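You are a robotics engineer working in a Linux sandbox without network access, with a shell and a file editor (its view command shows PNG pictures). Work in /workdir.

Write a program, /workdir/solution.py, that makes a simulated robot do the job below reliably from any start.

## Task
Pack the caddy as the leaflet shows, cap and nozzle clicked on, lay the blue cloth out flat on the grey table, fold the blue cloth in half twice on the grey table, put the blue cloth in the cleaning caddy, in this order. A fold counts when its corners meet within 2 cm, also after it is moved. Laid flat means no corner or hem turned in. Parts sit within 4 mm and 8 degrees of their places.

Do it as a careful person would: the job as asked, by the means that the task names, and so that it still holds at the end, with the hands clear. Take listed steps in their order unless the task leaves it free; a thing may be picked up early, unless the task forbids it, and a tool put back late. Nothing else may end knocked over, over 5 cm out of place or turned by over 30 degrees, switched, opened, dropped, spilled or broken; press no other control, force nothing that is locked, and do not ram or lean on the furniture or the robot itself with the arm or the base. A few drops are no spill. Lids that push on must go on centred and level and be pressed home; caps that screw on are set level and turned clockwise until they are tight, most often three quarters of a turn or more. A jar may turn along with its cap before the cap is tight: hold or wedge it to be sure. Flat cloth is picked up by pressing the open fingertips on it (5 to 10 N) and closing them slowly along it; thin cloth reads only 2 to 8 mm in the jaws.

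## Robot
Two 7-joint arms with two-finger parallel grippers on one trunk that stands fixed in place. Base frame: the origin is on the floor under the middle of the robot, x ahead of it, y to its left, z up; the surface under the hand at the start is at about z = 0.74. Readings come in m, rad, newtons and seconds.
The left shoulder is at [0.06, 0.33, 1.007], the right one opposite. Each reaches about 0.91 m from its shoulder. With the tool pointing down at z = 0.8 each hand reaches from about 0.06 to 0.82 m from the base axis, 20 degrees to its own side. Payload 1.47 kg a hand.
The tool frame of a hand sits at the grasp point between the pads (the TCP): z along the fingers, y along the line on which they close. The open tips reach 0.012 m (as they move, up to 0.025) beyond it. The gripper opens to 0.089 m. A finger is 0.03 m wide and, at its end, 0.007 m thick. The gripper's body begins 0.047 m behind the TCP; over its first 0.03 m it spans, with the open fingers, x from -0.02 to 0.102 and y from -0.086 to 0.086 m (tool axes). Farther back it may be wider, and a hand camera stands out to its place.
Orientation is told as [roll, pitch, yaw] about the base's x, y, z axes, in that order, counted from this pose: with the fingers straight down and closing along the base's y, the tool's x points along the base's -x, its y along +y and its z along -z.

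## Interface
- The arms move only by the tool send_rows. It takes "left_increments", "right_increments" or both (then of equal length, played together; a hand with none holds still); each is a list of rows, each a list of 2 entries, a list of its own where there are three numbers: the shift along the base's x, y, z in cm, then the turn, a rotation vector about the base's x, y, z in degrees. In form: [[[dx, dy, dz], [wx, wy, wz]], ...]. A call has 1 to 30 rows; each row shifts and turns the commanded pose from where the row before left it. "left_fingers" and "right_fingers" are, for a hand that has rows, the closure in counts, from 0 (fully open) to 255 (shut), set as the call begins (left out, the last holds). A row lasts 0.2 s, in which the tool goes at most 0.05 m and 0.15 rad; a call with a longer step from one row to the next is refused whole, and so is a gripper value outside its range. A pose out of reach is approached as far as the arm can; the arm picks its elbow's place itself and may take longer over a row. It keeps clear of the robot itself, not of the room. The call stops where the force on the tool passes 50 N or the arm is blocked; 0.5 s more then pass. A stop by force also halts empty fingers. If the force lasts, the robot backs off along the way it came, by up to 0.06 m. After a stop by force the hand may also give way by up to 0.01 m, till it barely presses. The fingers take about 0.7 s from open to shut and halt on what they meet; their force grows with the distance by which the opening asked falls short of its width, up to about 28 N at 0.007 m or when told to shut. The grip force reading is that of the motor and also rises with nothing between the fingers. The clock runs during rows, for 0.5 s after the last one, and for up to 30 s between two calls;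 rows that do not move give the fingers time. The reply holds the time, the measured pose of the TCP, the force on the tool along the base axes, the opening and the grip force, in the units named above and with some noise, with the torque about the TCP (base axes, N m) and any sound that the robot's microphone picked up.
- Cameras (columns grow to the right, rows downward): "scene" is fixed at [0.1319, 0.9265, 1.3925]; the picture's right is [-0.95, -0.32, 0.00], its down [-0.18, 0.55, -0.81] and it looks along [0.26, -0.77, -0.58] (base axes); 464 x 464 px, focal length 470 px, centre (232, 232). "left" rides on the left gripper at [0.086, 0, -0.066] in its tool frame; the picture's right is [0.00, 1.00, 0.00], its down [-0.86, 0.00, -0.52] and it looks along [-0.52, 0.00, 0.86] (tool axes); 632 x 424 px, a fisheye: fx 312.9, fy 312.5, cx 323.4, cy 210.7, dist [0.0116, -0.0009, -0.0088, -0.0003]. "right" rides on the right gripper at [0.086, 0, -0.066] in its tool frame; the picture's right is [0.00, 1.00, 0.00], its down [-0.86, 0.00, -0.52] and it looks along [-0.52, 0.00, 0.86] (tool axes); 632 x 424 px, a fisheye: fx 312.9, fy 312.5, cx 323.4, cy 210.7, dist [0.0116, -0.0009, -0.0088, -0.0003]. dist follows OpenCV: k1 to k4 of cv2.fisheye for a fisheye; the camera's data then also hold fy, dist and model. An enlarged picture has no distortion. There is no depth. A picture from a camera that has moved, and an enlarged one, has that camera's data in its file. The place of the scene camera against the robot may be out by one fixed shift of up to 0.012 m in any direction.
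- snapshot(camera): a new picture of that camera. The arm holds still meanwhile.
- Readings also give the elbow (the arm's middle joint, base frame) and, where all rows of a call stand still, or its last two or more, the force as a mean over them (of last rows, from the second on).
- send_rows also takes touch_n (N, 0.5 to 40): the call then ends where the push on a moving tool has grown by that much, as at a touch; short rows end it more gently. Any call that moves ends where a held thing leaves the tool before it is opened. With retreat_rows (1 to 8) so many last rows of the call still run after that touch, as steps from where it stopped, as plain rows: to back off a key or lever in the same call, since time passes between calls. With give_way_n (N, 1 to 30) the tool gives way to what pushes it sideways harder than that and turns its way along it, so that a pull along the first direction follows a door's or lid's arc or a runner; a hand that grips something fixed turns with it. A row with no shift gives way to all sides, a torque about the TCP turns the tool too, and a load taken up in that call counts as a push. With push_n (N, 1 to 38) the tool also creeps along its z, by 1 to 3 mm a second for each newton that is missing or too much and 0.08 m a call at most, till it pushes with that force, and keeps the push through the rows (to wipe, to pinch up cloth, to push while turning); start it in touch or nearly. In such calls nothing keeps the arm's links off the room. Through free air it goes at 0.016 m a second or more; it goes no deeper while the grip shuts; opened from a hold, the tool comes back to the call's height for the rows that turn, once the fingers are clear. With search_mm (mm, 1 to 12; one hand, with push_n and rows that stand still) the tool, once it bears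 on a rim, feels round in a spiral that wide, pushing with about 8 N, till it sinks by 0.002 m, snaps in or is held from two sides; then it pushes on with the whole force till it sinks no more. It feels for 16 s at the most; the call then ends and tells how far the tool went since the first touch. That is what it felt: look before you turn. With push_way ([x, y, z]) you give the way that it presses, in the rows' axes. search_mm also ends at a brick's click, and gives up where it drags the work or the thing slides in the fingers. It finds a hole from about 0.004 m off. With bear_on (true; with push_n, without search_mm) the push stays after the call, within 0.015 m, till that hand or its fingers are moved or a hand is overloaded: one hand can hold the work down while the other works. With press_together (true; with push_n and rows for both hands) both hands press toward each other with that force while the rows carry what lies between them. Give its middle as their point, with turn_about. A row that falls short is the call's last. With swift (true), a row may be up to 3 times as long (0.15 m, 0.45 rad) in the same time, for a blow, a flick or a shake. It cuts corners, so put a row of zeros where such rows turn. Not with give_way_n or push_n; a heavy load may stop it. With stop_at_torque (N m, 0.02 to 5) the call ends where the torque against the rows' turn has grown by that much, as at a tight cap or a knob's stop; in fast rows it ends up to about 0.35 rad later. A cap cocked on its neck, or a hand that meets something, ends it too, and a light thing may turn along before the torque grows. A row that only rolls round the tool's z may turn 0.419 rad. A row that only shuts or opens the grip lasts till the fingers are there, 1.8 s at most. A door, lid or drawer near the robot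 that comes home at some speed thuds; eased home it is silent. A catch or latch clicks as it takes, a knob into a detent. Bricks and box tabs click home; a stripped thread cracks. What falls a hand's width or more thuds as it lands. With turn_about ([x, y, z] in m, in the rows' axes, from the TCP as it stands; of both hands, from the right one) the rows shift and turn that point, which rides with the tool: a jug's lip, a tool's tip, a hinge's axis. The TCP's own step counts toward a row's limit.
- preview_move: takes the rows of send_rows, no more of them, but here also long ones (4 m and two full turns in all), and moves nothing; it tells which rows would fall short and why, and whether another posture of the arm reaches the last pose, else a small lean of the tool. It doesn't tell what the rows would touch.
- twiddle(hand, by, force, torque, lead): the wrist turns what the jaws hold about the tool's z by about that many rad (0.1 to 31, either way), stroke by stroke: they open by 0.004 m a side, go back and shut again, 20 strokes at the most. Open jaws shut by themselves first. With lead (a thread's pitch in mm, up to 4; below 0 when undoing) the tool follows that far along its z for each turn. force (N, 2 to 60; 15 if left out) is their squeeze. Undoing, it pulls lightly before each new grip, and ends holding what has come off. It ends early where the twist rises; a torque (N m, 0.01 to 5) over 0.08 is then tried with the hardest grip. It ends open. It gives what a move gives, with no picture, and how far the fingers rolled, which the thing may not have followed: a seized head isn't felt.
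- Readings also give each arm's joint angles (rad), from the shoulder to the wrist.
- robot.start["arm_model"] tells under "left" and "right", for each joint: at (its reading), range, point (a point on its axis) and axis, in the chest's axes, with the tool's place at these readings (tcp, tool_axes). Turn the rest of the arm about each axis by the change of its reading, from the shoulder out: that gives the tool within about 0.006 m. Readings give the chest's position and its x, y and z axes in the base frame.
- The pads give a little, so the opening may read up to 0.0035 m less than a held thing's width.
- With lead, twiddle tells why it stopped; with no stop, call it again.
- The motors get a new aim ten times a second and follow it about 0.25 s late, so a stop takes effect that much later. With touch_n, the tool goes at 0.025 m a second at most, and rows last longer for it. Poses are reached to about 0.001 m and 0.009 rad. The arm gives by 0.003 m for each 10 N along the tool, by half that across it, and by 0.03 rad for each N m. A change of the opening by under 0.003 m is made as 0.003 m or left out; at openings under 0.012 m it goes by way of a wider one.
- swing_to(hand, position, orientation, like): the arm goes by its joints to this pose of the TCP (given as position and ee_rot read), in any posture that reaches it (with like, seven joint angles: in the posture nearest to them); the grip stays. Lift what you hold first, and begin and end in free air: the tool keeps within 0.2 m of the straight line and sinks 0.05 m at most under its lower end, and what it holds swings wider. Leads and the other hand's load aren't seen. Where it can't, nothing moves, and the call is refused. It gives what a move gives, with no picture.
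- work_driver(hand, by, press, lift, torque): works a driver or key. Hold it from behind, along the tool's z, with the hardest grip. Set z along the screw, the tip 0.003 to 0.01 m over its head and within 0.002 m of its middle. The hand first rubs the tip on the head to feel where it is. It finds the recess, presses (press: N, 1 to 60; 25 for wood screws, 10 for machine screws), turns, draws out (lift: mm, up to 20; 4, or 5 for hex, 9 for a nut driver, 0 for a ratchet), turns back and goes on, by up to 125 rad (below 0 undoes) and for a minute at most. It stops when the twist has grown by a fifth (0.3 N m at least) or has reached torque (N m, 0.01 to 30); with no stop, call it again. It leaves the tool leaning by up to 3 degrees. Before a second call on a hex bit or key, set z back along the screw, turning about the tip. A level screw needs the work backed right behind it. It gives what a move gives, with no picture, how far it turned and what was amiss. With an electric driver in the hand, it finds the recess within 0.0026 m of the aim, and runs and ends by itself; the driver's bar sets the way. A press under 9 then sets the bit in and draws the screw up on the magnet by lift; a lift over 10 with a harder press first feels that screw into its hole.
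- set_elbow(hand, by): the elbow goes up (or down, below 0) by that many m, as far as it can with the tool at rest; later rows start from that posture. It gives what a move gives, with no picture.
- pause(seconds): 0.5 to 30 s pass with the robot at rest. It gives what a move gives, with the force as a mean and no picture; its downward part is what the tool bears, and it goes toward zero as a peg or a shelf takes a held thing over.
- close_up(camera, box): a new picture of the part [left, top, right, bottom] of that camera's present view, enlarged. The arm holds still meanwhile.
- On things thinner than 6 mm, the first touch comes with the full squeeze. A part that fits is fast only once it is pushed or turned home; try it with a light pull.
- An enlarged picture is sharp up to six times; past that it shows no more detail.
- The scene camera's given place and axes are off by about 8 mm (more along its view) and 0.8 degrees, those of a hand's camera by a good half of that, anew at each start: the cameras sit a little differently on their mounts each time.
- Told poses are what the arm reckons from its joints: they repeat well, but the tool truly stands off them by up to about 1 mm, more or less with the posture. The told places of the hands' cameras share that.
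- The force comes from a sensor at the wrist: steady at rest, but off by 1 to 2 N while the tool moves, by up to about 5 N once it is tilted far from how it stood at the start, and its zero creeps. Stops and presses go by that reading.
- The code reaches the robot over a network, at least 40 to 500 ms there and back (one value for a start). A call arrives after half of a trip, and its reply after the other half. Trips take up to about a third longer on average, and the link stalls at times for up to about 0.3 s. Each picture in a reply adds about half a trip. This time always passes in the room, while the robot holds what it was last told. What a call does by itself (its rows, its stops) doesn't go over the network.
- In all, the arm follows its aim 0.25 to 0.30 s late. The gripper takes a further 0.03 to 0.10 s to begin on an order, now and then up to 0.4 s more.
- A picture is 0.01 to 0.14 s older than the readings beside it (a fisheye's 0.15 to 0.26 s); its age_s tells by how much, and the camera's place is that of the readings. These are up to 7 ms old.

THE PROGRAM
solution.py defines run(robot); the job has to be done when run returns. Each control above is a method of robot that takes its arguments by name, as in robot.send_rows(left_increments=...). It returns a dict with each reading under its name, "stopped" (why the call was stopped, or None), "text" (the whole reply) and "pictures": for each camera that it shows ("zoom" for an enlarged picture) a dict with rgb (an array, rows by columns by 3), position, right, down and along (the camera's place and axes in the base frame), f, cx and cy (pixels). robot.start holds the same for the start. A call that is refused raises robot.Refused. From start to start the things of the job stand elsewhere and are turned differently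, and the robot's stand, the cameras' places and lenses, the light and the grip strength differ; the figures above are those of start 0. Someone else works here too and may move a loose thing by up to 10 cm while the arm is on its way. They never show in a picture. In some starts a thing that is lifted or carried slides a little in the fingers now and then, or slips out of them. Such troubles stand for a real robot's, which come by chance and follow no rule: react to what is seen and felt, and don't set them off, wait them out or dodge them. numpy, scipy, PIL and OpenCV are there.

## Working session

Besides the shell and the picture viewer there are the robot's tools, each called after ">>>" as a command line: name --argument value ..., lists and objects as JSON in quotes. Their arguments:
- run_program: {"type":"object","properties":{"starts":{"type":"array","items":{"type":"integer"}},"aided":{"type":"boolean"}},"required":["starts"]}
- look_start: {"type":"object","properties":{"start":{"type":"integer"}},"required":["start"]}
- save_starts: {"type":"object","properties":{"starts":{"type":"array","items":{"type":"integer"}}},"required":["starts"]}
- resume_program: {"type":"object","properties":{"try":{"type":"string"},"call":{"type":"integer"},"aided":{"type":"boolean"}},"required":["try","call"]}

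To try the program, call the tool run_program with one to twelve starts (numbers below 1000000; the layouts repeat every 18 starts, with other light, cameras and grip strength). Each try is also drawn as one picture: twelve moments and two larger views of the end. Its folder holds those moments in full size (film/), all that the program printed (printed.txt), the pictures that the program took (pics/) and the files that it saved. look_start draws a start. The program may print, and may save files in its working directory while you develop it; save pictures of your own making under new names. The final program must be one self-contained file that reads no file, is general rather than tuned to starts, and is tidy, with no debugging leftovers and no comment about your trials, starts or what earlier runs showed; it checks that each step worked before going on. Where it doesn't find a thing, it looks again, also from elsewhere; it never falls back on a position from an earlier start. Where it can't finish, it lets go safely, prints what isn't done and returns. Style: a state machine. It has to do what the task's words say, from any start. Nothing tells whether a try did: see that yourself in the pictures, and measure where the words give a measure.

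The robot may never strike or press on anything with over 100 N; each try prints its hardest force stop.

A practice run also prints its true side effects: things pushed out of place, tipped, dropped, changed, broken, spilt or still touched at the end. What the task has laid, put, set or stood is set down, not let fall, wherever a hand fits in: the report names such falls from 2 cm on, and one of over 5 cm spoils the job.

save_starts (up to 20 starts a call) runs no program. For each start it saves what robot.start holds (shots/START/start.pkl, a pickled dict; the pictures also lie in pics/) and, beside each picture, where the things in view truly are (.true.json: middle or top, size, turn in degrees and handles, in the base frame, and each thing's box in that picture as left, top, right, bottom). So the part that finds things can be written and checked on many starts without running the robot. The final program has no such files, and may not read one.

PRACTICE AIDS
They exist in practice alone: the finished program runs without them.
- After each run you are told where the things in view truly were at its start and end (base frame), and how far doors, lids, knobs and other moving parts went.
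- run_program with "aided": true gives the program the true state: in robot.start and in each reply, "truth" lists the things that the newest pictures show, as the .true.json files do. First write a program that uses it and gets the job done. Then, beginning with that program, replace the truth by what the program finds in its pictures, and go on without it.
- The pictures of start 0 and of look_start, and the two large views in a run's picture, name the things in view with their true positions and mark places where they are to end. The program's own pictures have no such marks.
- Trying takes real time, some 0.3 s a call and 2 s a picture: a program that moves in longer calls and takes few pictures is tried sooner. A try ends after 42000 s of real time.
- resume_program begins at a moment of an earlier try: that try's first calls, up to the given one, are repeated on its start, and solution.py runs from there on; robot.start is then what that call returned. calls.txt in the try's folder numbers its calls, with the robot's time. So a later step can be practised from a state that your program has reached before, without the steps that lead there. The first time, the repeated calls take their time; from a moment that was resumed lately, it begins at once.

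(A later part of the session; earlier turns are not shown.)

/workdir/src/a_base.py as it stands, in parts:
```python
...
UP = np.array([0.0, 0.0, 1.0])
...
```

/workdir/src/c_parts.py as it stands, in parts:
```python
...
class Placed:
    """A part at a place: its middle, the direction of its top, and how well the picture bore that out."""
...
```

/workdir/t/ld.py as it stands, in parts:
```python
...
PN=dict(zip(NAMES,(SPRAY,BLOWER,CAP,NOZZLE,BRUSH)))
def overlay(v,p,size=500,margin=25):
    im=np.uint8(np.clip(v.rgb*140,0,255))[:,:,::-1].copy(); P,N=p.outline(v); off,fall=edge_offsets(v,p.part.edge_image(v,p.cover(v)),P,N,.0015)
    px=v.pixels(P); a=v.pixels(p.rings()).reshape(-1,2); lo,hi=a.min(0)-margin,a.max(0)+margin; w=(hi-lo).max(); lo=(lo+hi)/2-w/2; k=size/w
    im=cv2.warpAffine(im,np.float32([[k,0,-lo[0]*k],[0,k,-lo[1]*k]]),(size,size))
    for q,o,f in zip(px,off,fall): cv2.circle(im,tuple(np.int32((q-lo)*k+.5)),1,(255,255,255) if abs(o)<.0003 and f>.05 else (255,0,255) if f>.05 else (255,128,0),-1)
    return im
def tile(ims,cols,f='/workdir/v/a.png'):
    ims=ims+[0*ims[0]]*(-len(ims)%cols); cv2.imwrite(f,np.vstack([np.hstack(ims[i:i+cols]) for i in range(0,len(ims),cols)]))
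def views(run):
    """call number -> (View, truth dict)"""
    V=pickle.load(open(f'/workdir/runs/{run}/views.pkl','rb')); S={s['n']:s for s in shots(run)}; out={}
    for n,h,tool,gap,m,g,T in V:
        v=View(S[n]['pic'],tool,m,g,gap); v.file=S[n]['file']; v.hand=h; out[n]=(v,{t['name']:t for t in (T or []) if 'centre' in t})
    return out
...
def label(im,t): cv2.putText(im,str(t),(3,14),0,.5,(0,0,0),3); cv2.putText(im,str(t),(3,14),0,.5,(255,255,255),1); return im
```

>>> run_program --starts '[0,1,2,3,4,5,6,7,8,9,10,11]' --aided true

```text
start 0: the program ran to its end; ended at 323 s after 126 calls; force stops 0; side effects: none; picture: runs/022_start0/film.png
truly, at the start (base frame, m): cleaning caddy middle [0.472, -0.429, 0.755], turned 90.0 degrees; screen spray middle [0.522, 0.172, 0.758], turned -156.0 degrees; keyboard brush middle [0.402, 0.252, 0.802], turned -66.0 degrees; air blower middle [0.544, 0.315, 0.805], turned 124.0 degrees; spray cap middle [0.347, 0.208, 0.773], turned 173.0 degrees; blower nozzle middle [0.436, 0.308, 0.764], turned -93.0 degrees; blue cloth middle [0.446, -0.007, 0.761], its own corners [[0.474, 0.104, 0.741], [0.386, -0.002, 0.741], [0.39, -0.12, 0.741], [0.54, 0.032, 0.744]], 24% lying open; grey table top [0.595, -0.085, 0.74], turned 90.0 degrees; cleaning caddy top [0.508, -0.429, 0.745], turned 90.0 degrees; parts board middle [0.402, 0.252, 0.753], turned -66.0 degrees
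truly, at the end (base frame, m): cleaning caddy middle [0.474, -0.429, 0.755], turned 88.0 degrees; screen spray middle [0.354, -0.509, 0.798], turned -180.0 degrees; keyboard brush middle [0.356, -0.424, 0.802], turned -171.0 degrees; air blower middle [0.375, -0.244, 0.766], turned 13.0 degrees; spray cap middle [0.347, 0.207, 0.773], turned 173.0 degrees; blower nozzle middle [0.436, 0.307, 0.764], turned -105.0 degrees; blue cloth middle [0.446, -0.007, 0.761], its own corners [[0.474, 0.104, 0.741], [0.386, -0.002, 0.741], [0.39, -0.12, 0.741], [0.54, 0.032, 0.744]], 24% lying open; grey table top [0.595, -0.085, 0.74], turned 90.0 degrees; cleaning caddy top [0.51, -0.43, 0.745], turned 88.0 degrees
truly, parts that move: cardboard file first side low ear turns from 90 (shut) to 0 (open) degrees: 0 at the start, 0 to 0 on the way, 0 at the end; cardboard file low outer wall turns from 90 (shut) to 0 (open) degrees: 0 at the start, 0 to 0 on the way, 0 at the end; cardboard file second side low ear turns from 90 (shut) to 0 (open) degrees: 0 at the start, 0 to 0 on the way, 0 at the end; cardboard file low wall top turns from 90 (shut) to 0 (open) degrees: -0 at the start, -0 to -0 on the way, -0 at the end; cardboard file low inner wall turns from 90 (shut) to 0 (open) degrees: -0 at the start, -0 to -0 on the way, -0 at the end
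GIVEUP could not pick up the blower
packed ['spray', 'brush'] t=323

start 1: the program ran to its end; ended at 483 s after 180 calls; force stops 0; side effects: cc nozzle is still touched; picture: runs/022_start1/film.png
truly, at the start (base frame, m): cleaning caddy middle [0.453, -0.323, 0.755], turned -135.0 degrees; screen spray middle [0.612, 0.462, 0.759], turned 4.0 degrees; keyboard brush middle [0.486, 0.341, 0.802], turned -87.0 degrees; air blower middle [0.639, 0.314, 0.805], turned 128.0 degrees; spray cap middle [0.362, 0.298, 0.773], turned -163.0 degrees; blower nozzle middle [0.346, 0.393, 0.746], turned 98.0 degrees; blue cloth middle [0.441, 0.025, 0.761], its own corners [[0.445, 0.136, 0.741], [0.406, 0.023, 0.741], [0.403, -0.119, 0.741], [0.537, 0.071, 0.742]], 24% lying open; grey table top [0.595, 0.015, 0.74], turned 90.0 degrees; cleaning caddy top [0.427, -0.297, 0.745], turned -135.0 degrees; parts board middle [0.486, 0.341, 0.753], turned -87.0 degrees
truly, at the end (base frame, m): cleaning caddy middle [0.453, -0.318, 0.755], turned -136.0 degrees; screen spray middle [0.596, -0.342, 0.798], turned 150.0 degrees; keyboard brush middle [0.535, -0.401, 0.802], turned -102.0 degrees; air blower middle [0.474, -0.462, 0.792], turned 41.0 degrees; spray cap middle [0.596, -0.342, 0.843], turned 140.0 degrees; blower nozzle middle [0.468, -0.466, 0.879], turned 61.0 degrees; blue cloth middle [0.441, 0.025, 0.761], its own corners [[0.445, 0.136, 0.741], [0.406, 0.023, 0.741], [0.403, -0.119, 0.741], [0.537, 0.071, 0.742]], 24% lying open; grey table top [0.595, 0.015, 0.74], turned 90.0 degrees; cleaning caddy top [0.428, -0.292, 0.745], turned -136.0 degrees; teal t-shirt middle [0.813, -0.385, 0.776], its own corners (two of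 the hem, then the upper outer ends) [[0.734, -0.39, 0.745], [0.806, -0.382, 0.745], [0.862, -0.484, 0.745], [0.758, -0.309, 0.745]], the middle of its top edge [0.897, -0.408, 0.749], 20% lying open; returns basket middle [0.81, -0.395, 0.76], turned -90.0 degrees
truly, parts that move: cardboard file low wall top turns from 90 (shut) to 0 (open) degrees: -0 at the start, -0 to -0 on the way, -0 at the end; cardboard file low inner wall turns from 90 (shut) to 0 (open) degrees: -0 at the start, -0 to -0 on the way, -0 at the end; cardboard file low outer wall turns from 90 (shut) to 0 (open) degrees: 0 at the start, 0 to 0 on the way, 0 at the end
GIVEUP dev limit {'reach the spray': 1, 'pick up the spray': 1, 'carry the spray': 1, 'seat the spray': 1, 'find the brush': 1, 'reach the brush': 1, 'pick up the brush': 1, 'carry the brush': 1, 'seat the brush': 1, 'find the blower': 1, 'reach the blower': 7, 'pick up the blower': 6, 'carry the blower': 2, 'move the blower on': 1, 'seat the blower': 1, 'find the cap': 1, 'reach the cap': 2, 'pick up the cap': 1, 'carry the cap': 1, 'seat the cap': 1, 'click the cap on': 1, 'find the nozzle': 2, 'reach the nozzle': 3, 'get at the nozzle': 1, 'pick up the nozzle': 2, 'carry the nozzle': 4, 'move the nozzle on': 1, 'seat the nozzle': 3}
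packed ['spray', 'brush', 'blower', 'cap'] t=483

start 2: the program ran to its end; ended at 264 s after 108 calls; force stops 0; side effects: none; picture: runs/022_start2/film.png
truly, at the start (base frame, m): cleaning caddy middle [0.472, -0.366, 0.755], turned 159.0 degrees; screen spray middle [0.449, 0.275, 0.811], turned -51.0 degrees; keyboard brush middle [0.394, 0.294, 0.802], turned -82.0 degrees; air blower middle [0.515, 0.429, 0.766], turned -172.0 degrees; spray cap middle [0.215, 0.195, 0.755], turned 109.0 degrees; blower nozzle middle [0.335, 0.322, 0.764], turned 75.0 degrees; blue cloth middle [0.444, -0.023, 0.762], its own corners [[0.472, 0.076, 0.741], [0.383, -0.019, 0.741], [0.402, -0.145, 0.741], [0.524, 0.034, 0.741]], 24% lying open; grey table top [0.595, -0.085, 0.74], turned 90.0 degrees; cleaning caddy top [0.485, -0.333, 0.745], turned 159.0 degrees; parts board middle [0.394, 0.294, 0.753], turned -82.0 degrees
truly, at the end (base frame, m): cleaning caddy middle [0.472, -0.366, 0.755], turned 159.0 degrees; screen spray middle [0.508, -0.507, 0.798], turned -111.0 degrees; keyboard brush middle [0.429, -0.476, 0.802], turned -142.0 degrees; air blower middle [0.516, 0.428, 0.766], turned -174.0 degrees; spray cap middle [0.215, 0.195, 0.755], turned 109.0 degrees; blower nozzle middle [0.335, 0.322, 0.764], turned 75.0 degrees; blue cloth middle [0.444, -0.023, 0.762], its own corners [[0.472, 0.076, 0.741], [0.383, -0.019, 0.741], [0.402, -0.145, 0.741], [0.524, 0.034, 0.741]], 24% lying open; grey table top [0.595, -0.085, 0.74], turned 90.0 degrees; cleaning caddy top [0.485, -0.333, 0.745], turned 159.0 degrees; parts board middle [0.394, 0.294, 0.753], turned -82.0 degrees; blue plug middle [0.482, -0.879, 0.746],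 turned 0.0 degrees
truly, parts that move: cardboard file first side turns from 90 (shut) to 0 (open) degrees: -0 at the start, -0 to -0 on the way, -0 at the end; cardboard file low outer wall turns from 90 (shut) to 0 (open) degrees: 0 at the start, 0 to 0 on the way, 0 at the end; cardboard file second side low ear turns from 90 (shut) to 0 (open) degrees: 0 at the start, 0 to 0 on the way, 0 at the end
GIVEUP could not pick up the blower
packed ['spray', 'brush'] t=264

start 3: the program ran to its end; ended at 291 s after 121 calls; force stops 0; side effects: none; picture: runs/022_start3/film.png
truly, at the start (base frame, m): cleaning caddy middle [0.467, -0.447, 0.755], turned 127.0 degrees; screen spray middle [0.473, 0.212, 0.811], turned 85.0 degrees; keyboard brush middle [0.42, 0.249, 0.802], turned -102.0 degrees; air blower middle [0.56, 0.236, 0.805], turned -67.0 degrees; spray cap middle [0.302, 0.248, 0.773], turned 34.0 degrees; blower nozzle middle [0.343, 0.19, 0.746], turned -178.0 degrees; blue cloth middle [0.359, -0.024, 0.76], its own corners [[0.404, 0.068, 0.741], [0.307, 0.009, 0.741], [0.276, -0.135, 0.741], [0.471, -0.032, 0.741]], 25% lying open; grey table top [0.595, -0.085, 0.74], turned 90.0 degrees; cleaning caddy top [0.496, -0.425, 0.745], turned 127.0 degrees; parts board middle [0.42, 0.249, 0.753], turned -102.0 degrees
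truly, at the end (base frame, m): cleaning caddy middle [0.461, -0.447, 0.755], turned 127.0 degrees; screen spray middle [0.418, -0.587, 0.798], turned -4.0 degrees; keyboard brush middle [0.367, -0.517, 0.802], turned 179.0 degrees; air blower middle [0.562, 0.234, 0.805], turned -65.0 degrees; spray cap middle [0.304, 0.247, 0.773], turned 34.0 degrees; blower nozzle middle [0.343, 0.19, 0.746], turned -178.0 degrees; blue cloth middle [0.359, -0.024, 0.76], its own corners [[0.404, 0.068, 0.741], [0.307, 0.009, 0.741], [0.276, -0.135, 0.741], [0.471, -0.032, 0.741]], 25% lying open; grey table top [0.595, -0.085, 0.74], turned 90.0 degrees; cleaning caddy top [0.49, -0.426, 0.745], turned 127.0 degrees; parts board middle [0.422, 0.248, 0.753], turned -102.0 degrees; caddy leaflet middle [0.838, -0.097, 0.873], turned -87.0 degrees; blue plug middle [0.482, -0.88, 0.746], turned 0.0 degrees
truly, parts that move: cardboard file low wall top turns from 90 (shut) to 0 (open) degrees: -0 at the start, -0 to -0 on the way, -0 at the end
GIVEUP could not pick up the blower
packed ['spray', 'brush'] t=290

start 4: the program ran to its end; ended at 410 s after 150 calls; force stops 0; side effects: none; picture: runs/022_start4/film.png
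truly, at the start (base frame, m): cleaning caddy middle [0.435, -0.289, 0.755], turned 151.0 degrees; screen spray middle [0.458, 0.396, 0.811], turned -94.0 degrees; keyboard brush middle [0.396, 0.401, 0.802], turned -94.0 degrees; air blower middle [0.52, 0.287, 0.766], turned 3.0 degrees; spray cap middle [0.224, 0.464, 0.754], turned -156.0 degrees; blower nozzle middle [0.409, 0.352, 0.746], turned -78.0 degrees; blue cloth middle [0.41, 0.029, 0.763], its own corners [[0.447, 0.132, 0.741], [0.374, 0.061, 0.741], [0.345, -0.113, 0.741], [0.52, 0.069, 0.742]], 26% lying open; grey table top [0.595, 0.015, 0.74], turned 90.0 degrees; cleaning caddy top [0.452, -0.257, 0.745], turned 151.0 degrees; parts board middle [0.396, 0.401, 0.753], turned -94.0 degrees
truly, at the end (base frame, m): cleaning caddy middle [0.435, -0.289, 0.755], turned 151.0 degrees; screen spray middle [0.454, -0.432, 0.798], turned 161.0 degrees; keyboard brush middle [0.379, -0.392, 0.802], turned 143.0 degrees; air blower middle [0.521, 0.288, 0.766], turned 4.0 degrees; spray cap middle [0.224, 0.464, 0.754], turned -156.0 degrees; blower nozzle middle [0.409, 0.352, 0.746], turned -78.0 degrees; blue cloth middle [0.41, 0.029, 0.763], its own corners [[0.447, 0.132, 0.741], [0.374, 0.061, 0.741], [0.345, -0.113, 0.741], [0.52, 0.069, 0.742]], 26% lying open; grey table top [0.595, 0.015, 0.74], turned 90.0 degrees; cleaning caddy top [0.452, -0.257, 0.745], turned 151.0 degrees; parts board middle [0.397, 0.401, 0.753], turned -94.0 degrees; blue plug middle [0.482, -0.779, 0.746], turned 0.0 degrees; caddy leaflet middle [0.852, 0.034, 0.873], turned -94.0 degrees; blue plug middle [0.534, -0.787, 0.746], turned 0.0 degrees
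truly, parts that move: cardboard file low outer wall turns from 90 (shut) to 0 (open) degrees: 0 at the start, 0 to 0 on the way, 0 at the end; cardboard file low wall top turns from 90 (shut) to 0 (open) degrees: -0 at the start, -0 to -0 on the way, -0 at the end
GIVEUP could not pick up the blower
packed ['spray', 'brush'] t=410

start 5: the program ran to its end; ended at 290 s after 107 calls; force stops 0; side effects: none; picture: runs/022_start5/film.png
truly, at the start (base frame, m): cleaning caddy middle [0.417, -0.348, 0.755], turned 25.0 degrees; screen spray middle [0.561, 0.254, 0.758], turned -175.0 degrees; keyboard brush middle [0.393, 0.349, 0.802], turned -86.0 degrees; air blower middle [0.533, 0.464, 0.766], turned -2.0 degrees; spray cap middle [0.336, 0.379, 0.773], turned 66.0 degrees; blower nozzle middle [0.205, 0.307, 0.746], turned -29.0 degrees; blue cloth middle [0.45, 0.09, 0.759], its own corners [[0.491, 0.197, 0.741], [0.421, 0.1, 0.741], [0.368, -0.042, 0.741], [0.555, 0.11, 0.742]], 26% lying open; grey table top [0.595, 0.015, 0.74], turned 90.0 degrees; cleaning caddy top [0.432, -0.381, 0.745], turned 25.0 degrees; parts board middle [0.393, 0.349, 0.753], turned -86.0 degrees
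truly, at the end (base frame, m): cleaning caddy middle [0.419, -0.349, 0.755], turned 24.0 degrees; screen spray middle [0.292, -0.276, 0.798], turned 120.0 degrees; keyboard brush middle [0.37, -0.241, 0.802], turned -132.0 degrees; air blower middle [0.535, 0.464, 0.766], turned -2.0 degrees; spray cap middle [0.336, 0.379, 0.773], turned 66.0 degrees; blower nozzle middle [0.205, 0.307, 0.746], turned -29.0 degrees; blue cloth middle [0.45, 0.09, 0.759], its own corners [[0.491, 0.197, 0.741], [0.421, 0.1, 0.741], [0.368, -0.042, 0.741], [0.555, 0.11, 0.742]], 26% lying open; grey table top [0.595, 0.015, 0.74], turned 90.0 degrees; cleaning caddy top [0.434, -0.382, 0.745], turned 24.0 degrees; parts board middle [0.393, 0.349, 0.753], turned -86.0 degrees; blue plug middle [0.482, -0.779, 0.746], turned 0.0 degrees; blue plug middle [0.534, -0.787, 0.746], turned 0.0 degrees
truly, parts that move: cardboard file low inner wall turns from 90 (shut) to 0 (open) degrees: -0 at the start, -0 to -0 on the way, -0 at the end
GIVEUP could not pick up the blower
packed ['spray', 'brush'] t=290

start 6: the program ran to its end; ended at 351 s after 131 calls; force stops 0; side effects: none; picture: runs/022_start6/film.png
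truly, at the start (base frame, m): cleaning caddy middle [0.459, -0.435, 0.755], turned -161.0 degrees; screen spray middle [0.577, 0.344, 0.811], turned 51.0 degrees; keyboard brush middle [0.483, 0.288, 0.802], turned -76.0 degrees; air blower middle [0.633, 0.223, 0.766], turned -168.0 degrees; spray cap middle [0.352, 0.328, 0.754], turned -169.0 degrees; blower nozzle middle [0.532, 0.311, 0.764], turned 124.0 degrees; blue cloth middle [0.413, -0.066, 0.761], its own corners [[0.434, 0.034, 0.741], [0.351, -0.059, 0.741], [0.374, -0.185, 0.741], [0.496, -0.016, 0.741]], 25% lying open; grey table top [0.595, -0.085, 0.74], turned 90.0 degrees; cleaning caddy top [0.447, -0.401, 0.745], turned -161.0 degrees; parts board middle [0.483, 0.288, 0.753], turned -76.0 degrees
truly, at the end (base frame, m): cleaning caddy middle [0.459, -0.435, 0.755], turned -161.0 degrees; screen spray middle [0.579, -0.519, 0.798], turned -39.0 degrees; keyboard brush middle [0.498, -0.547, 0.802], turned -121.0 degrees; air blower middle [0.629, 0.222, 0.766], turned -167.0 degrees; spray cap middle [0.352, 0.328, 0.754], turned -169.0 degrees; blower nozzle middle [0.532, 0.31, 0.764], turned 124.0 degrees; blue cloth middle [0.413, -0.066, 0.761], its own corners [[0.434, 0.034, 0.741], [0.351, -0.059, 0.741], [0.374, -0.185, 0.741], [0.496, -0.016, 0.741]], 25% lying open; grey table top [0.595, -0.085, 0.74], turned 90.0 degrees; cleaning caddy top [0.447, -0.401, 0.745], turned -161.0 degrees; parts board middle [0.482, 0.288, 0.753], turned -76.0 degrees; caddy leaflet middle [0.858, -0.056, 0.873], turned -91.0 degrees; blue plug middle [0.482, -0.879, 0.746], turned 0.0 degrees
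truly, parts that move: cardboard file low inner wall turns from 90 (shut) to 0 (open) degrees: -0 at the start, -0 to -0 on the way, -0 at the end
GIVEUP could not pick up the blower
packed ['spray', 'brush'] t=351

start 7: the program ran to its end; ended at 317 s after 115 calls; force stops 0; side effects: none; picture: runs/022_start7/film.png
truly, at the start (base frame, m): cleaning caddy middle [0.426, -0.499, 0.755], turned 35.0 degrees; screen spray middle [0.435, 0.359, 0.811], turned 170.0 degrees; keyboard brush middle [0.53, 0.314, 0.802], turned -101.0 degrees; air blower middle [0.678, 0.253, 0.805], turned 65.0 degrees; spray cap middle [0.376, 0.33, 0.773], turned -13.0 degrees; blower nozzle middle [0.601, 0.265, 0.764], turned 72.0 degrees; blue cloth middle [0.484, -0.026, 0.759], its own corners [[0.514, 0.082, 0.741], [0.456, -0.024, 0.741], [0.409, -0.156, 0.741], [0.592, 0.017, 0.744]], 27% lying open; grey table top [0.595, -0.085, 0.74], turned 90.0 degrees; cleaning caddy top [0.447, -0.529, 0.745], turned 35.0 degrees; parts board middle [0.53, 0.314, 0.753], turned -101.0 degrees; teal t-shirt middle [0.813, -0.485, 0.776], its own corners (two of the hem, then the upper outer ends) [[0.734, -0.49, 0.745], [0.806, -0.482, 0.745], [0.863, -0.584, 0.745], [0.758, -0.409, 0.745]], the middle of its top edge [0.897, -0.508, 0.749], 20% lying open; returns basket middle [0.81, -0.495, 0.76], turned -90.0 degrees
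truly, at the end (base frame, m): cleaning caddy middle [0.426, -0.5, 0.755], turned 31.0 degrees; screen spray middle [0.293, -0.443, 0.798], turned 140.0 degrees; keyboard brush middle [0.366, -0.399, 0.802], turned 169.0 degrees; air blower middle [0.679, 0.252, 0.805], turned 66.0 degrees; spray cap middle [0.376, 0.33, 0.773], turned -13.0 degrees; blower nozzle middle [0.601, 0.265, 0.764], turned 68.0 degrees; blue cloth middle [0.484, -0.026, 0.759], its own corners [[0.514, 0.082, 0.741], [0.456, -0.024, 0.741], [0.409, -0.156, 0.741], [0.592, 0.017, 0.744]], 27% lying open; grey table top [0.595, -0.085, 0.74], turned 90.0 degrees; cleaning caddy top [0.445, -0.53, 0.745], turned 31.0 degrees; parts board middle [0.53, 0.314, 0.753], turned -101.0 degrees; caddy leaflet middle [0.856, -0.107, 0.873], turned -89.0 degrees; blue plug middle [0.482, -0.879, 0.746], turned 0.0 degrees
truly, parts that move: cardboard file low outer wall turns from 90 (shut) to 0 (open) degrees: 0 at the start, 0 to 0 on the way, 0 at the end; cardboard file low wall top turns from 90 (shut) to 0 (open) degrees: -0 at the start, -0 to -0 on the way, -0 at the end; cardboard file low inner wall turns from 90 (shut) to 0 (open) degrees: -0 at the start, -0 to -0 on the way, -0 at the end
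GIVEUP could not pick up the blower
packed ['spray', 'brush'] t=316

start 8: the program ran to its end; ended at 333 s after 121 calls; force stops 0; side effects: none; picture: runs/022_start8/film.png
truly, at the start (base frame, m): cleaning caddy middle [0.445, -0.357, 0.755], turned -143.0 degrees; screen spray middle [0.314, 0.271, 0.811], turned -145.0 degrees; keyboard brush middle [0.392, 0.246, 0.802], turned -106.0 degrees; air blower middle [0.61, 0.161, 0.766], turned 86.0 degrees; spray cap middle [0.421, 0.339, 0.755], turned -103.0 degrees; blower nozzle middle [0.265, 0.3, 0.764], turned 166.0 degrees; blue cloth middle [0.444, -0.012, 0.759], its own corners [[0.477, 0.078, 0.741], [0.372, 0.005, 0.741], [0.369, -0.109, 0.741], [0.568, 0.027, 0.746]], 28% lying open; grey table top [0.595, -0.085, 0.74], turned 90.0 degrees; cleaning caddy top [0.423, -0.328, 0.745], turned -143.0 degrees; parts board middle [0.392, 0.246, 0.753], turned -106.0 degrees; caddy leaflet middle [0.85, -0.087, 0.873], turned -86.0 degrees
truly, at the end (base frame, m): cleaning caddy middle [0.445, -0.357, 0.755], turned -143.0 degrees; screen spray middle [0.584, -0.398, 0.798], turned 141.0 degrees; keyboard brush middle [0.516, -0.45, 0.802], turned -167.0 degrees; air blower middle [0.608, 0.149, 0.766], turned -148.0 degrees; spray cap middle [0.421, 0.339, 0.755], turned -103.0 degrees; blower nozzle middle [0.265, 0.3, 0.764], turned 166.0 degrees; blue cloth middle [0.444, -0.012, 0.759], its own corners [[0.477, 0.078, 0.741], [0.372, 0.005, 0.741], [0.369, -0.109, 0.741], [0.568, 0.027, 0.746]], 28% lying open; grey table top [0.595, -0.085, 0.74], turned 90.0 degrees; cleaning caddy top [0.423, -0.328, 0.745], turned -143.0 degrees; parts board middle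 [0.392, 0.246, 0.753], turned -106.0 degrees; caddy leaflet middle [0.85, -0.087, 0.873], turned -86.0 degrees
GIVEUP could not pick up the blower
packed ['spray', 'brush'] t=332

start 9: the program ran to its end; ended at 322 s after 133 calls; force stops 0; side effects: none; picture: runs/022_start9/film.png
truly, at the start (base frame, m): cleaning caddy middle [0.485, -0.422, 0.755], turned 75.0 degrees; screen spray middle [0.331, 0.294, 0.811], turned 116.0 degrees; keyboard brush middle [0.457, 0.334, 0.802], turned -73.0 degrees; air blower middle [0.541, 0.243, 0.766], turned 60.0 degrees; spray cap middle [0.413, 0.25, 0.754], turned -163.0 degrees; blower nozzle middle [0.553, 0.427, 0.754], turned 178.0 degrees; blue cloth middle [0.418, 0.067, 0.762], its own corners [[0.452, 0.169, 0.741], [0.358, 0.083, 0.741], [0.358, -0.044, 0.741], [0.514, 0.126, 0.742]], 25% lying open; grey table top [0.595, -0.035, 0.74], turned 90.0 degrees; cleaning caddy top [0.52, -0.432, 0.745], turned 75.0 degrees; parts board middle [0.457, 0.334, 0.753], turned -73.0 degrees
truly, at the end (base frame, m): cleaning caddy middle [0.485, -0.422, 0.755], turned 75.0 degrees; screen spray middle [0.35, -0.474, 0.798], turned 26.0 degrees; keyboard brush middle [0.372, -0.392, 0.802], turned -102.0 degrees; air blower middle [0.517, 0.236, 0.766], turned -171.0 degrees; spray cap middle [0.413, 0.25, 0.754], turned -163.0 degrees; blower nozzle middle [0.552, 0.426, 0.754], turned 178.0 degrees; blue cloth middle [0.418, 0.067, 0.762], its own corners [[0.452, 0.169, 0.741], [0.358, 0.083, 0.741], [0.358, -0.044, 0.741], [0.514, 0.126, 0.742]], 25% lying open; grey table top [0.595, -0.035, 0.74], turned 90.0 degrees; cleaning caddy top [0.52, -0.431, 0.745], turned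 75.0 degrees; parts board middle [0.455, 0.333, 0.753], turned -73.0 degrees; caddy leaflet middle [0.868, -0.049, 0.873], turned -92.0 degrees; cardboard file first side middle [0.508, 0.264, 0.391], turned to -0.0 degrees (shut 90.0, open 0.0)
truly, parts that move: cardboard file first side turns from 90 (shut) to 0 (open) degrees: -0 at the start, -0 to -0 on the way, -0 at the end; cardboard file second side turns from 90 (shut) to 0 (open) degrees: -0 at the start, -0 to -0 on the way, -0 at the end; cardboard file second side low ear turns from 90 (shut) to 0 (open) degrees: 0 at the start, 0 to 0 on the way, 0 at the end
GIVEUP could not pick up the blower
packed ['spray', 'brush'] t=322

start 10: the program ran to its end; ended at 386 s after 137 calls; force stops 0; side effects: none; picture: runs/022_start10/film.png
truly, at the start (base frame, m): cleaning caddy middle [0.448, -0.497, 0.755], turned 4.0 degrees; screen spray middle [0.3, 0.389, 0.758], turned -108.0 degrees; keyboard brush middle [0.518, 0.302, 0.802], turned -108.0 degrees; air blower middle [0.626, 0.145, 0.766], turned 155.0 degrees; spray cap middle [0.469, 0.416, 0.755], turned 111.0 degrees; blower nozzle middle [0.536, 0.235, 0.746], turned 39.0 degrees; blue cloth middle [0.441, 0.042, 0.761], its own corners [[0.474, 0.15, 0.741], [0.4, 0.071, 0.741], [0.377, -0.086, 0.741], [0.559, 0.046, 0.745]], 24% lying open; grey table top [0.595, -0.085, 0.74], turned 90.0 degrees; cleaning caddy top [0.45, -0.533, 0.745], turned 4.0 degrees; parts board middle [0.518, 0.302, 0.753], turned -108.0 degrees
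truly, at the end (base frame, m): cleaning caddy middle [0.448, -0.498, 0.755], turned 4.0 degrees; screen spray middle [0.354, -0.385, 0.798], turned 66.0 degrees; keyboard brush middle [0.44, -0.381, 0.802], turned -88.0 degrees; air blower middle [0.61, 0.154, 0.766], turned 153.0 degrees; spray cap middle [0.469, 0.416, 0.755], turned 111.0 degrees; blower nozzle middle [0.536, 0.234, 0.746], turned 45.0 degrees; blue cloth middle [0.441, 0.042, 0.761], its own corners [[0.474, 0.15, 0.741], [0.4, 0.071, 0.741], [0.377, -0.086, 0.741], [0.559, 0.046, 0.745]], 24% lying open; grey table top [0.595, -0.085, 0.74], turned 90.0 degrees; cleaning caddy top [0.45, -0.533, 0.745], turned 4.0 degrees; parts board middle [0.514, 0.288, 0.753], turned -103.0 degrees; caddy leaflet middle [0.882, -0.06, 0.873], turned -90.0 degrees; blue plug middle [0.482, -0.879, 0.746], turned 0.0 degrees
GIVEUP could not pick up the blower
packed ['spray', 'brush'] t=385

start 11: the program ran to its end; ended at 239 s after 113 calls; force stops 0; side effects: none; picture: runs/022_start11/film.png
truly, at the start (base frame, m): cleaning caddy middle [0.45, -0.466, 0.755], turned -26.0 degrees; screen spray middle [0.576, 0.209, 0.758], turned 9.0 degrees; keyboard brush middle [0.425, 0.297, 0.802], turned -81.0 degrees; air blower middle [0.523, 0.431, 0.766], turned 2.0 degrees; spray cap middle [0.256, 0.221, 0.754], turned -57.0 degrees; blower nozzle middle [0.334, 0.277, 0.764], turned 93.0 degrees; blue cloth middle [0.369, -0.01, 0.761], its own corners [[0.395, 0.085, 0.741], [0.307, 0.003, 0.741], [0.332, -0.136, 0.741], [0.456, 0.043, 0.741]], 25% lying open; grey table top [0.595, -0.085, 0.74], turned 90.0 degrees; cleaning caddy top [0.434, -0.498, 0.745], turned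 -26.0 degrees; parts board middle [0.425, 0.297, 0.753], turned -81.0 degrees
truly, at the end (base frame, m): cleaning caddy middle [0.449, -0.466, 0.755], turned -26.0 degrees; screen spray middle [0.425, -0.322, 0.798], turned 30.0 degrees; keyboard brush middle [0.501, -0.361, 0.802], turned -111.0 degrees; air blower middle [0.526, 0.432, 0.766], turned 2.0 degrees; spray cap middle [0.256, 0.221, 0.754], turned -57.0 degrees; blower nozzle middle [0.334, 0.277, 0.764], turned 93.0 degrees; blue cloth middle [0.369, -0.01, 0.761], its own corners [[0.395, 0.085, 0.741], [0.307, 0.003, 0.741], [0.332, -0.136, 0.741], [0.456, 0.043, 0.741]], 25% lying open; grey table top [0.595, -0.085, 0.74], turned 90.0 degrees; cleaning caddy top [0.434, -0.498, 0.745], turned -26.0 degrees; parts board middle [0.425, 0.297, 0.753], turned -81.0 degrees; blue plug middle [0.482, -0.879, 0.746], turned 0.0 degrees
truly, parts that move: cardboard file low outer wall turns from 90 (shut) to 0 (open) degrees: 0 at the start, 0 to 0 on the way, 0 at the end; cardboard file low wall top turns from 90 (shut) to 0 (open) degrees: -0 at the start, -0 to -0 on the way, -0 at the end; cardboard file low inner wall turns from 90 (shut) to 0 (open) degrees: -0 at the start, -0 to -0 on the way, -0 at the end
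GIVEUP could not pick up the blower
packed ['spray', 'brush'] t=239
```

```bash
cd /workdir; cat > lg.sh <<'E'
#!/bin/bash
# lg.sh run from_regex [count]
grep -v "parts \|slab\|calib\|the force on the tool changed" runs/$1/log.txt | sed -n "/$2/,\$p" | head -${3:-40} | sed -E 's/ real=[0-9]+//; s/ +/ /g; s/(0\.[0-9]{3})[0-9]/\1/g' | cut -c1-${4:-190}
E
chmod +x lg.sh; ./lg.sh 022_start1 "FIND_PART blower" 150; grep -h "real=" runs/022_start1/log.txt | tail -1
```

```text
#43 t=115.7 FIND_PART blower | r [ 0.523 -0.446 0.867 ] gap 88.8
#45 t=121.0 REACH_FOR_PART blower | r [ 0.523 -0.446 0.867 ] gap 88.8
 plan left g0/50 1.03: az15 ln0 c0.00 o70 > az315 ln0 c0.00 o70 @0.30,-0.10
 see blower s0.84 [0.638 0.313 0.805] t0.1 ERR[-0.5 -0.3 0.4] T0
 plan left g0/50 0.98: az14 ln0 c0.00 o70 > az315 ln0 c0.00 o70 @0.30,-0.10
#48 t=133.0 GRASP_PART blower | l [0.642 0.32 0.866] gap 88.4
#53 t=144.3 REACH_FOR_PART blower | l [0.638 0.313 0.895 ] gap 70.0
 plan left g0/50 1.00: az44 ln0 c0.00 o70 > az345 ln0 c0.00 o70 @0.30,-0.10
 see blower s0.86 [0.638 0.313 0.805] t0.1 ERR[-0.9 -0.3 0.4] T0
 plan left g0/50 0.98: az44 ln0 c0.00 o70 > az345 ln0 c0.00 o70 @0.30,-0.10
#55 t=148.7 GRASP_PART blower | l [0.638 0.314 0.884] gap 88.8
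#60 t=159.6 REACH_FOR_PART blower | l [0.638 0.313 0.895] gap 70.0
 plan left g0/50 0.99: az74 ln0 c0.00 o70 > az15 ln0 c0.00 o70 @0.30,-0.10
 see blower s0.92 [0.638 0.313 0.805] t0.1 ERR[-1. -0.4 0.5] T0
 plan left g0/50 0.97: az74 ln0 c0.00 o70 > az15 ln0 c0.00 o70 @0.30,-0.10
#62 t=163.5 GRASP_PART blower | l [0.637 0.313 0.884] gap 88.8
#65 t=171.0 CARRY_PART blower | l [0.638 0.314 0.820] gap 43.6
#66 t=176.3 SET_PART_DOWN blower | l [ 0.302 -0.102 0.831] gap 43.6
 down 0.4 F [0. 0.1 0.5]
#70 t=182.9 REACH_FOR_PART blower | l [ 0.302 -0.102 0.878] gap 70.4
 plan right g0/50 0.26: az59 ln0 c0.01 o70 > az360 ln0 c0.05 o70 FINAL
 see blower s0.75 [ 0.303 -0.103 0.787] t0.1 ERR[-0.2 -1.1 0.5] T0
 plan right g0/50 0.19: az59 ln0 c0.00 o70 > az360 ln0 c0.05 o70 FINAL
#73 t=195.6 GRASP_PART blower | r [ 0.302 -0.102 0.866] gap 88.8
#78 t=205.8 REACH_FOR_PART blower | r [ 0.304 -0.103 0.877] gap 70.0
 plan right g0/50 0.22: az14 ln0 c0.00 o70 > az255 ln0 c0.00 o70 FINAL
 see blower s0.75 [ 0.304 -0.102 0.787] t0.1 ERR[-0.6 -0.7 0.5] T0
 plan right g0/50 0.20: az345 ln0 c0.00 o70 > az255 ln0 c0.00 o70 FINAL
#80 t=209.2 REACH_FOR_PART blower | r [ 0.303 -0.102 0.866] gap 88.8
 plan right g0/50 0.20: az345 ln0 c0.00 o70 > az255 ln0 c0.00 o70 FINAL
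 see blower s0.69 [ 0.304 -0.102 0.787] t0.1 ERR[-0.5 -0.5 0.5] T0
 plan right g0/50 0.20: az329 ln0 c0.00 o70 > az255 ln0 c0.00 o70 FINAL
#82 t=213.3 GRASP_PART blower | r [ 0.304 -0.103 0.866] gap 88.8
#87 t=223.3 REACH_FOR_PART blower | r [ 0.304 -0.102 0.877] gap 70.8
 plan right g0/50 0.21: az300 ln0 c0.00 o70 > az240 ln0 c0.00 o70 FINAL
 see blower s0.72 [ 0.304 -0.102 0.787] t0.0 ERR[-0.4 0.7 0.5] T0
 plan right g0/50 0.20: az300 ln0 c0.00 o70 > az240 ln0 c0.00 o70 FINAL
#89 t=226.2 GRASP_PART blower | r [ 0.305 -0.102 0.866] gap 88.8
#92 t=232.7 CARRY_PART blower | r [ 0.304 -0.102 0.803] gap 43.6
#93 t=236.6 AIM_PART blower | r [ 0.473 -0.463 0.916] gap 43.6
 held nominal blower s1.00 [ 0.473 -0.463 0.900] t0.2 ERR[-0.1 -0.3 0.1] T0 | fit blower s0.30 [ 0.477 -0.457 0.891] t4.4 ERR[ 3.5 6. -8.6] T0 d_tool [-7.2 0.1 8.7] dang 4.4
 seat True caddy s0.99 hole ERR[ 1. 1.2 -0.1]
#94 t=236.6 SEAT_PART blower | r [ 0.473 -0.463 0.916] gap 43.6
 down 0.1 F [-0.3 -0.3 -0.5]
#98 t=245.7 CHECK_SEAT blower | r [ 0.474 -0.460 0.883] gap 70.4
 seated True blower s0.97 [ 0.474 -0.461 0.791] t0.2 ERR[ 0.9 0.7 -0.8] T0 off [ 0.1 -0.4 -1.3]
#100 t=246.9 NOTE_PACKED blower | r [ 0.474 -0.460 0.883] gap 88.8
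#100 t=246.9 NEXT_PART blower | r [ 0.474 -0.460 0.883] gap 88.8
#100 t=246.9 FIND_PART cap | r [ 0.474 -0.460 0.883] gap 88.8
#104 t=254.7 REACH_FOR_PART cap | r [ 0.474 -0.460 0.883] gap 88.8
 plan NO PLAN
 see cap s0.87 [0.361 0.298 0.773 ] t0.0 ERR[-0.4 0.2 -0. ] T0
 plan right g0/19 0.60: az90 ln0 c0.27 o47 > az30 ln0 c0.00 o47 FINAL
#107 t=266.3 REACH_FOR_PART cap | r [ 0.249 -0.640 1.0206] gap 88.8
 plan right g0/19 0.60: az90 ln0 c0.27 o47 > az30 ln0 c0.00 o47 FINAL
 see cap s0.76 [0.362 0.297 0.773 ] t0.0 ERR[ 0.1 -0.4 -0. ] T0
 plan right g0/19 0.47: az74 ln0 c0.27 o47 > az15 ln0 c0.00 o47 FINAL
#111 t=282.8 GRASP_PART cap | r [0.361 0.298 0.855] gap 88.8
#114 t=289.2 CARRY_PART cap | r [0.362 0.297 0.791] gap 27.6
#115 t=295.5 AIM_PART cap | r [ 0.596 -0.341 0.969] gap 27.6
 held nominal cap s1.00 [ 0.596 -0.341 0.951] t0.2 ERR[0.1 0.2 0.2] T1 | fit cap s0.54 [ 0.595 -0.342 0.949] t8.4 ERR[-0.6 -0.3 -1.5] T1 d_tool [-0.8 0.3 1.7] dang 8.5
 seat True caddy s0.75 base spray s0.76 [ 0.594 -0.342 0.797] t0.1 ERR[-1.6 -0.8 -0.1] T0
#116 t=295.5 SEAT_PART cap | r [ 0.596 -0.341 0.969] gap 27.6
 down 12.0 F [0.1 0.1 1. ]
 press 5 {} z 0.874 F [-0.2 0.1 3.8] gap 27.6 False [0.596, -0.342, 0.856]
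 #120 send_rows TEXT heard: snap
 press 37 {} z 0.858 F [-3.7 0.7 15.8] gap 27.6 False [0.597, -0.342, 0.843]
 press 2 {} z 0.858 F [0.8 0.4 2.6] gap 27.6 False [0.596, -0.342, 0.843]
#123 t=307.9 CHECK_SEAT cap | r [ 0.607 -0.339 0.933] gap 47.6
 seated True cap s0.58 [ 0.594 -0.343 0.842] t0.0 ERR[-0.5 0. -0.5] T0 off [-0.2 -0.7 0.1]
#125 t=309.3 NOTE_PACKED cap | r [ 0.607 -0.339 0.933] gap 88.8
#125 t=309.3 PRESS_HOME cap | r [ 0.607 -0.339 0.933] gap 88.8
 down 2.3 F [-0.3 -0.4 0.9]
 press 38 {} z 0.882 F [-7.2 -0.8 36.2] gap 0.0 False [0.6, -0.342, 0.843]
#131 t=319.2 CHECK_SEAT cap | r [ 0.588 -0.343 0.897] gap 0.0
 seated True cap s0.54 [ 0.595 -0.343 0.841] t0.0 ERR[-0.7 -0. -1.3] T0 off [ 0.4 -1.1 -0.7]
#133 t=320.9 NOTE_PACKED cap | r [ 0.588 -0.343 0.897] gap 88.8
#133 t=320.9 NEXT_PART cap | r [ 0.588 -0.343 0.897] gap 88.8
#133 t=320.9 FIND_PART nozzle | r [ 0.588 -0.343 0.897] gap 88.8
#135 t=324.4 REACH_FOR_PART nozzle | r [ 0.588 -0.343 0.897] gap 88.8
 plan left g-100/0 2.96: az149 ln0 c0.91 o23 > az360 ln0 c0.00 o34 @0.53,0.19
 see nozzle s0.96 [0.345 0.392 0.746 ] t100.0 ERR[-0.3 -0.5 -0. ] T100
 plan NO PLAN
#138 t=337.2 MAKE_ROOM nozzle | l [0.326 0.404 0.833] gap 88.8
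#142 t=351.1 FIND_PART nozzle | l [0.392 0.394 0.832] gap 0.0
#144 t=353.8 REACH_FOR_PART nozzle | l [0.301 0.469 1.0588] gap 88.8
 plan left g95/16 1.89: az330 ln-4 c0.04 o34 > az180 ln-4 c0.02 o34 @0.62,-0.06
 see nozzle s0.93 [0.345 0.393 0.745] t100.0 ERR[-0.7 0.1 -0.1] T100
 plan left g95/16 1.83: az335 ln-4 c0.04 o34 > az180 ln-4 c0.02 o34 @0.62,-0.06
#146 t=359.1 GRASP_PART nozzle | l [0.348 0.393 0.833] gap 88.8
#149 t=366.9 CARRY_PART nozzle | l [0.341 0.395 0.768 ] gap 14.4
#150 t=373.2 SET_PART_DOWN nozzle | l [ 0.621 -0.062 0.798] gap 14.4
 down -0.2 F [0.2 0.3 1.2]
#154 t=379.8 REACH_FOR_PART nozzle | l [ 0.615 -0.062 0.842] gap 34.8
 plan right g95/16 0.98: az180 ln-5 c0.02 o34 > az74 ln95 c0.41 o34 FINAL
 see nozzle s1.00 [ 0.616 -0.062 0.745] t100.0 ERR[ 0.6 0.5 -0.1] T100
 plan right g95/16 0.81: az179 ln-4 c0.02 o34 > az74 ln95 c0.41 o34 FINAL
#159 t=398.1 GRASP_PART nozzle | r [ 0.616 -0.063 0.833] gap 88.8
#162 t=403.9 CARRY_PART nozzle | r [ 0.620 -0.063 0.767] gap 14.4
#163 t=410.3 AIM_PART nozzle | r [ 0.45 -0.544 0.868] gap 14.4
 held nominal nozzle s1.00 [ 0.455 -0.524 0.876] t0.2 ERR[ 0.4 -0.3 0.1] T0 | fit nozzle s0.59 [ 0.455 -0.524 0.875] t0.3 ERR[ 0.5 -0.4 -0.8] T0 d_tool [-0.9 0.1 -0.1] dang 0.1
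 seat True caddy s0.65 base blower s0.97 [ 0.468 -0.468 0.791] t0.2 ERR[-6.1 -6.1 -0.8] T0
#164 t=410.3 SEAT_PART nozzle | r [ 0.45 -0.544 0.868] gap 14.4
 down 10.2 F [-4.2 0. -1.1]
 #167 send_rows TEXT the right tool went since the first touch: [0.002, 0.005, 0.001]
 press 8 {'search_mm': 5} z 0.855 F [-6.3 -2.2 6.3] gap 14.4 False [0.471, -0.463, 0.864]
#168 t=432.9 CARRY_PART nozzle | r [ 0.463 -0.487 0.870] gap 14.4
#169 t=435.0 AIM_PART nozzle | r [ 0.450 -0.544 0.869 ] gap 14.4
 held nominal nozzle s1.00 [ 0.455 -0.524 0.876] t0.2 ERR[-0.3 -0.6 -0.9] T0 | fit nozzle s0.58 [ 0.455 -0.524 0.876] t0.3 ERR[-0.1 -0.2 -0.7] T0 d_tool [0.2 0.1 0.5] dang 0.2
 seat True caddy s0.61 base blower s0.97 [ 0.469 -0.467 0.791] t0.2 ERR[-4.6 -5.2 -0.8] T0
#170 t=435.0 SEAT_PART nozzle | r [ 0.450 -0.544 0.869 ] gap 14.4
 down 10.3 F [-4.2 -0.3 -1.3]
 #173 send_rows TEXT the right tool went since the first touch: [0.002, 0.005, 0.001]
 press 8 {'search_mm': 5} z 0.855 F [-5.8 -2. 6. ] gap 14.4 False [0.472, -0.461, 0.864]
#174 t=457.3 REPLAN_CARRY nozzle | r [ 0.464 -0.486 0.870] gap 14.4
#174 t=457.3 CARRY_PART nozzle | r [ 0.464 -0.486 0.870] gap 14.4
#175 t=460.5 AIM_PART nozzle | r [ 0.409 -0.528 0.868] gap 14.4
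 held nominal nozzle s1.00 [ 0.423 -0.513 0.875] t0.2 ERR[-0.1 0.4 -1.3] T0 | fit nozzle s0.62 [ 0.424 -0.513 0.874] t0.2 ERR[ 0.1 0.6 -2.2] T0 d_tool [-0.9 -0.1 0.2] dang 0.2
 seat True caddy s0.83 base blower s0.97 [ 0.468 -0.466 0.791] t0.2 ERR[-6. -4.7 -0.8] T0
#176 t=460.5 SEAT_PART nozzle | r [ 0.409 -0.528 0.868] gap 14.4
 down 9.3 F [-4.5 -1.6 -0.9]
 #179 send_rows TEXT the right tool went since the first touch: [0.002, 0.005, 0.001]
 press 8 {'search_mm': 5} z 0.855 F [-7. -4.4 7.8] gap 14.4 False [0.47, -0.461, 0.864]
#180 t=483.3 CARRY_PART nozzle | r [ 0.453 -0.480 0.871] gap 14.4
GIVEUP dev limit {'reach the spray': 1, 'pick up the spray': 1, 'carry the spray': 1, 'seat the spray': 1, 'find the brush': 1, 'reach the brush': 1, 'pick up the brush': 1, 'carry the brush
#180 t=483.3 real=1588 CARRY_PART nozzle | r [ 0.4534 -0.4802  0.8711] gap 14.4
```

```bash
cd /workdir; cat > t/o1.py <<'E'
exec(open('/workdir/t/ld.py').read())
ims=[]
def tp(T,name):
    t=T[name]; return Placed(PN[name],np.array(t['centre']),UP)
V=views('022_start1')
for n,name in((164,'air blower'),(176,'air blower'),(164,'blower nozzle'),(94,'air blower'),(116,'spray cap'),(116,'screen spray'),(125,'spray cap'),(100,'air blower')):
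    n=min(V,key=lambda k:abs(k-n)); v,T=V[n]; p=tp(T,name)
    ims.append(label(overlay(v,p,400,60),f'{n} {name}'))
tile(ims,4)
E
python3 t/o1.py
```

```text
(no output)
```

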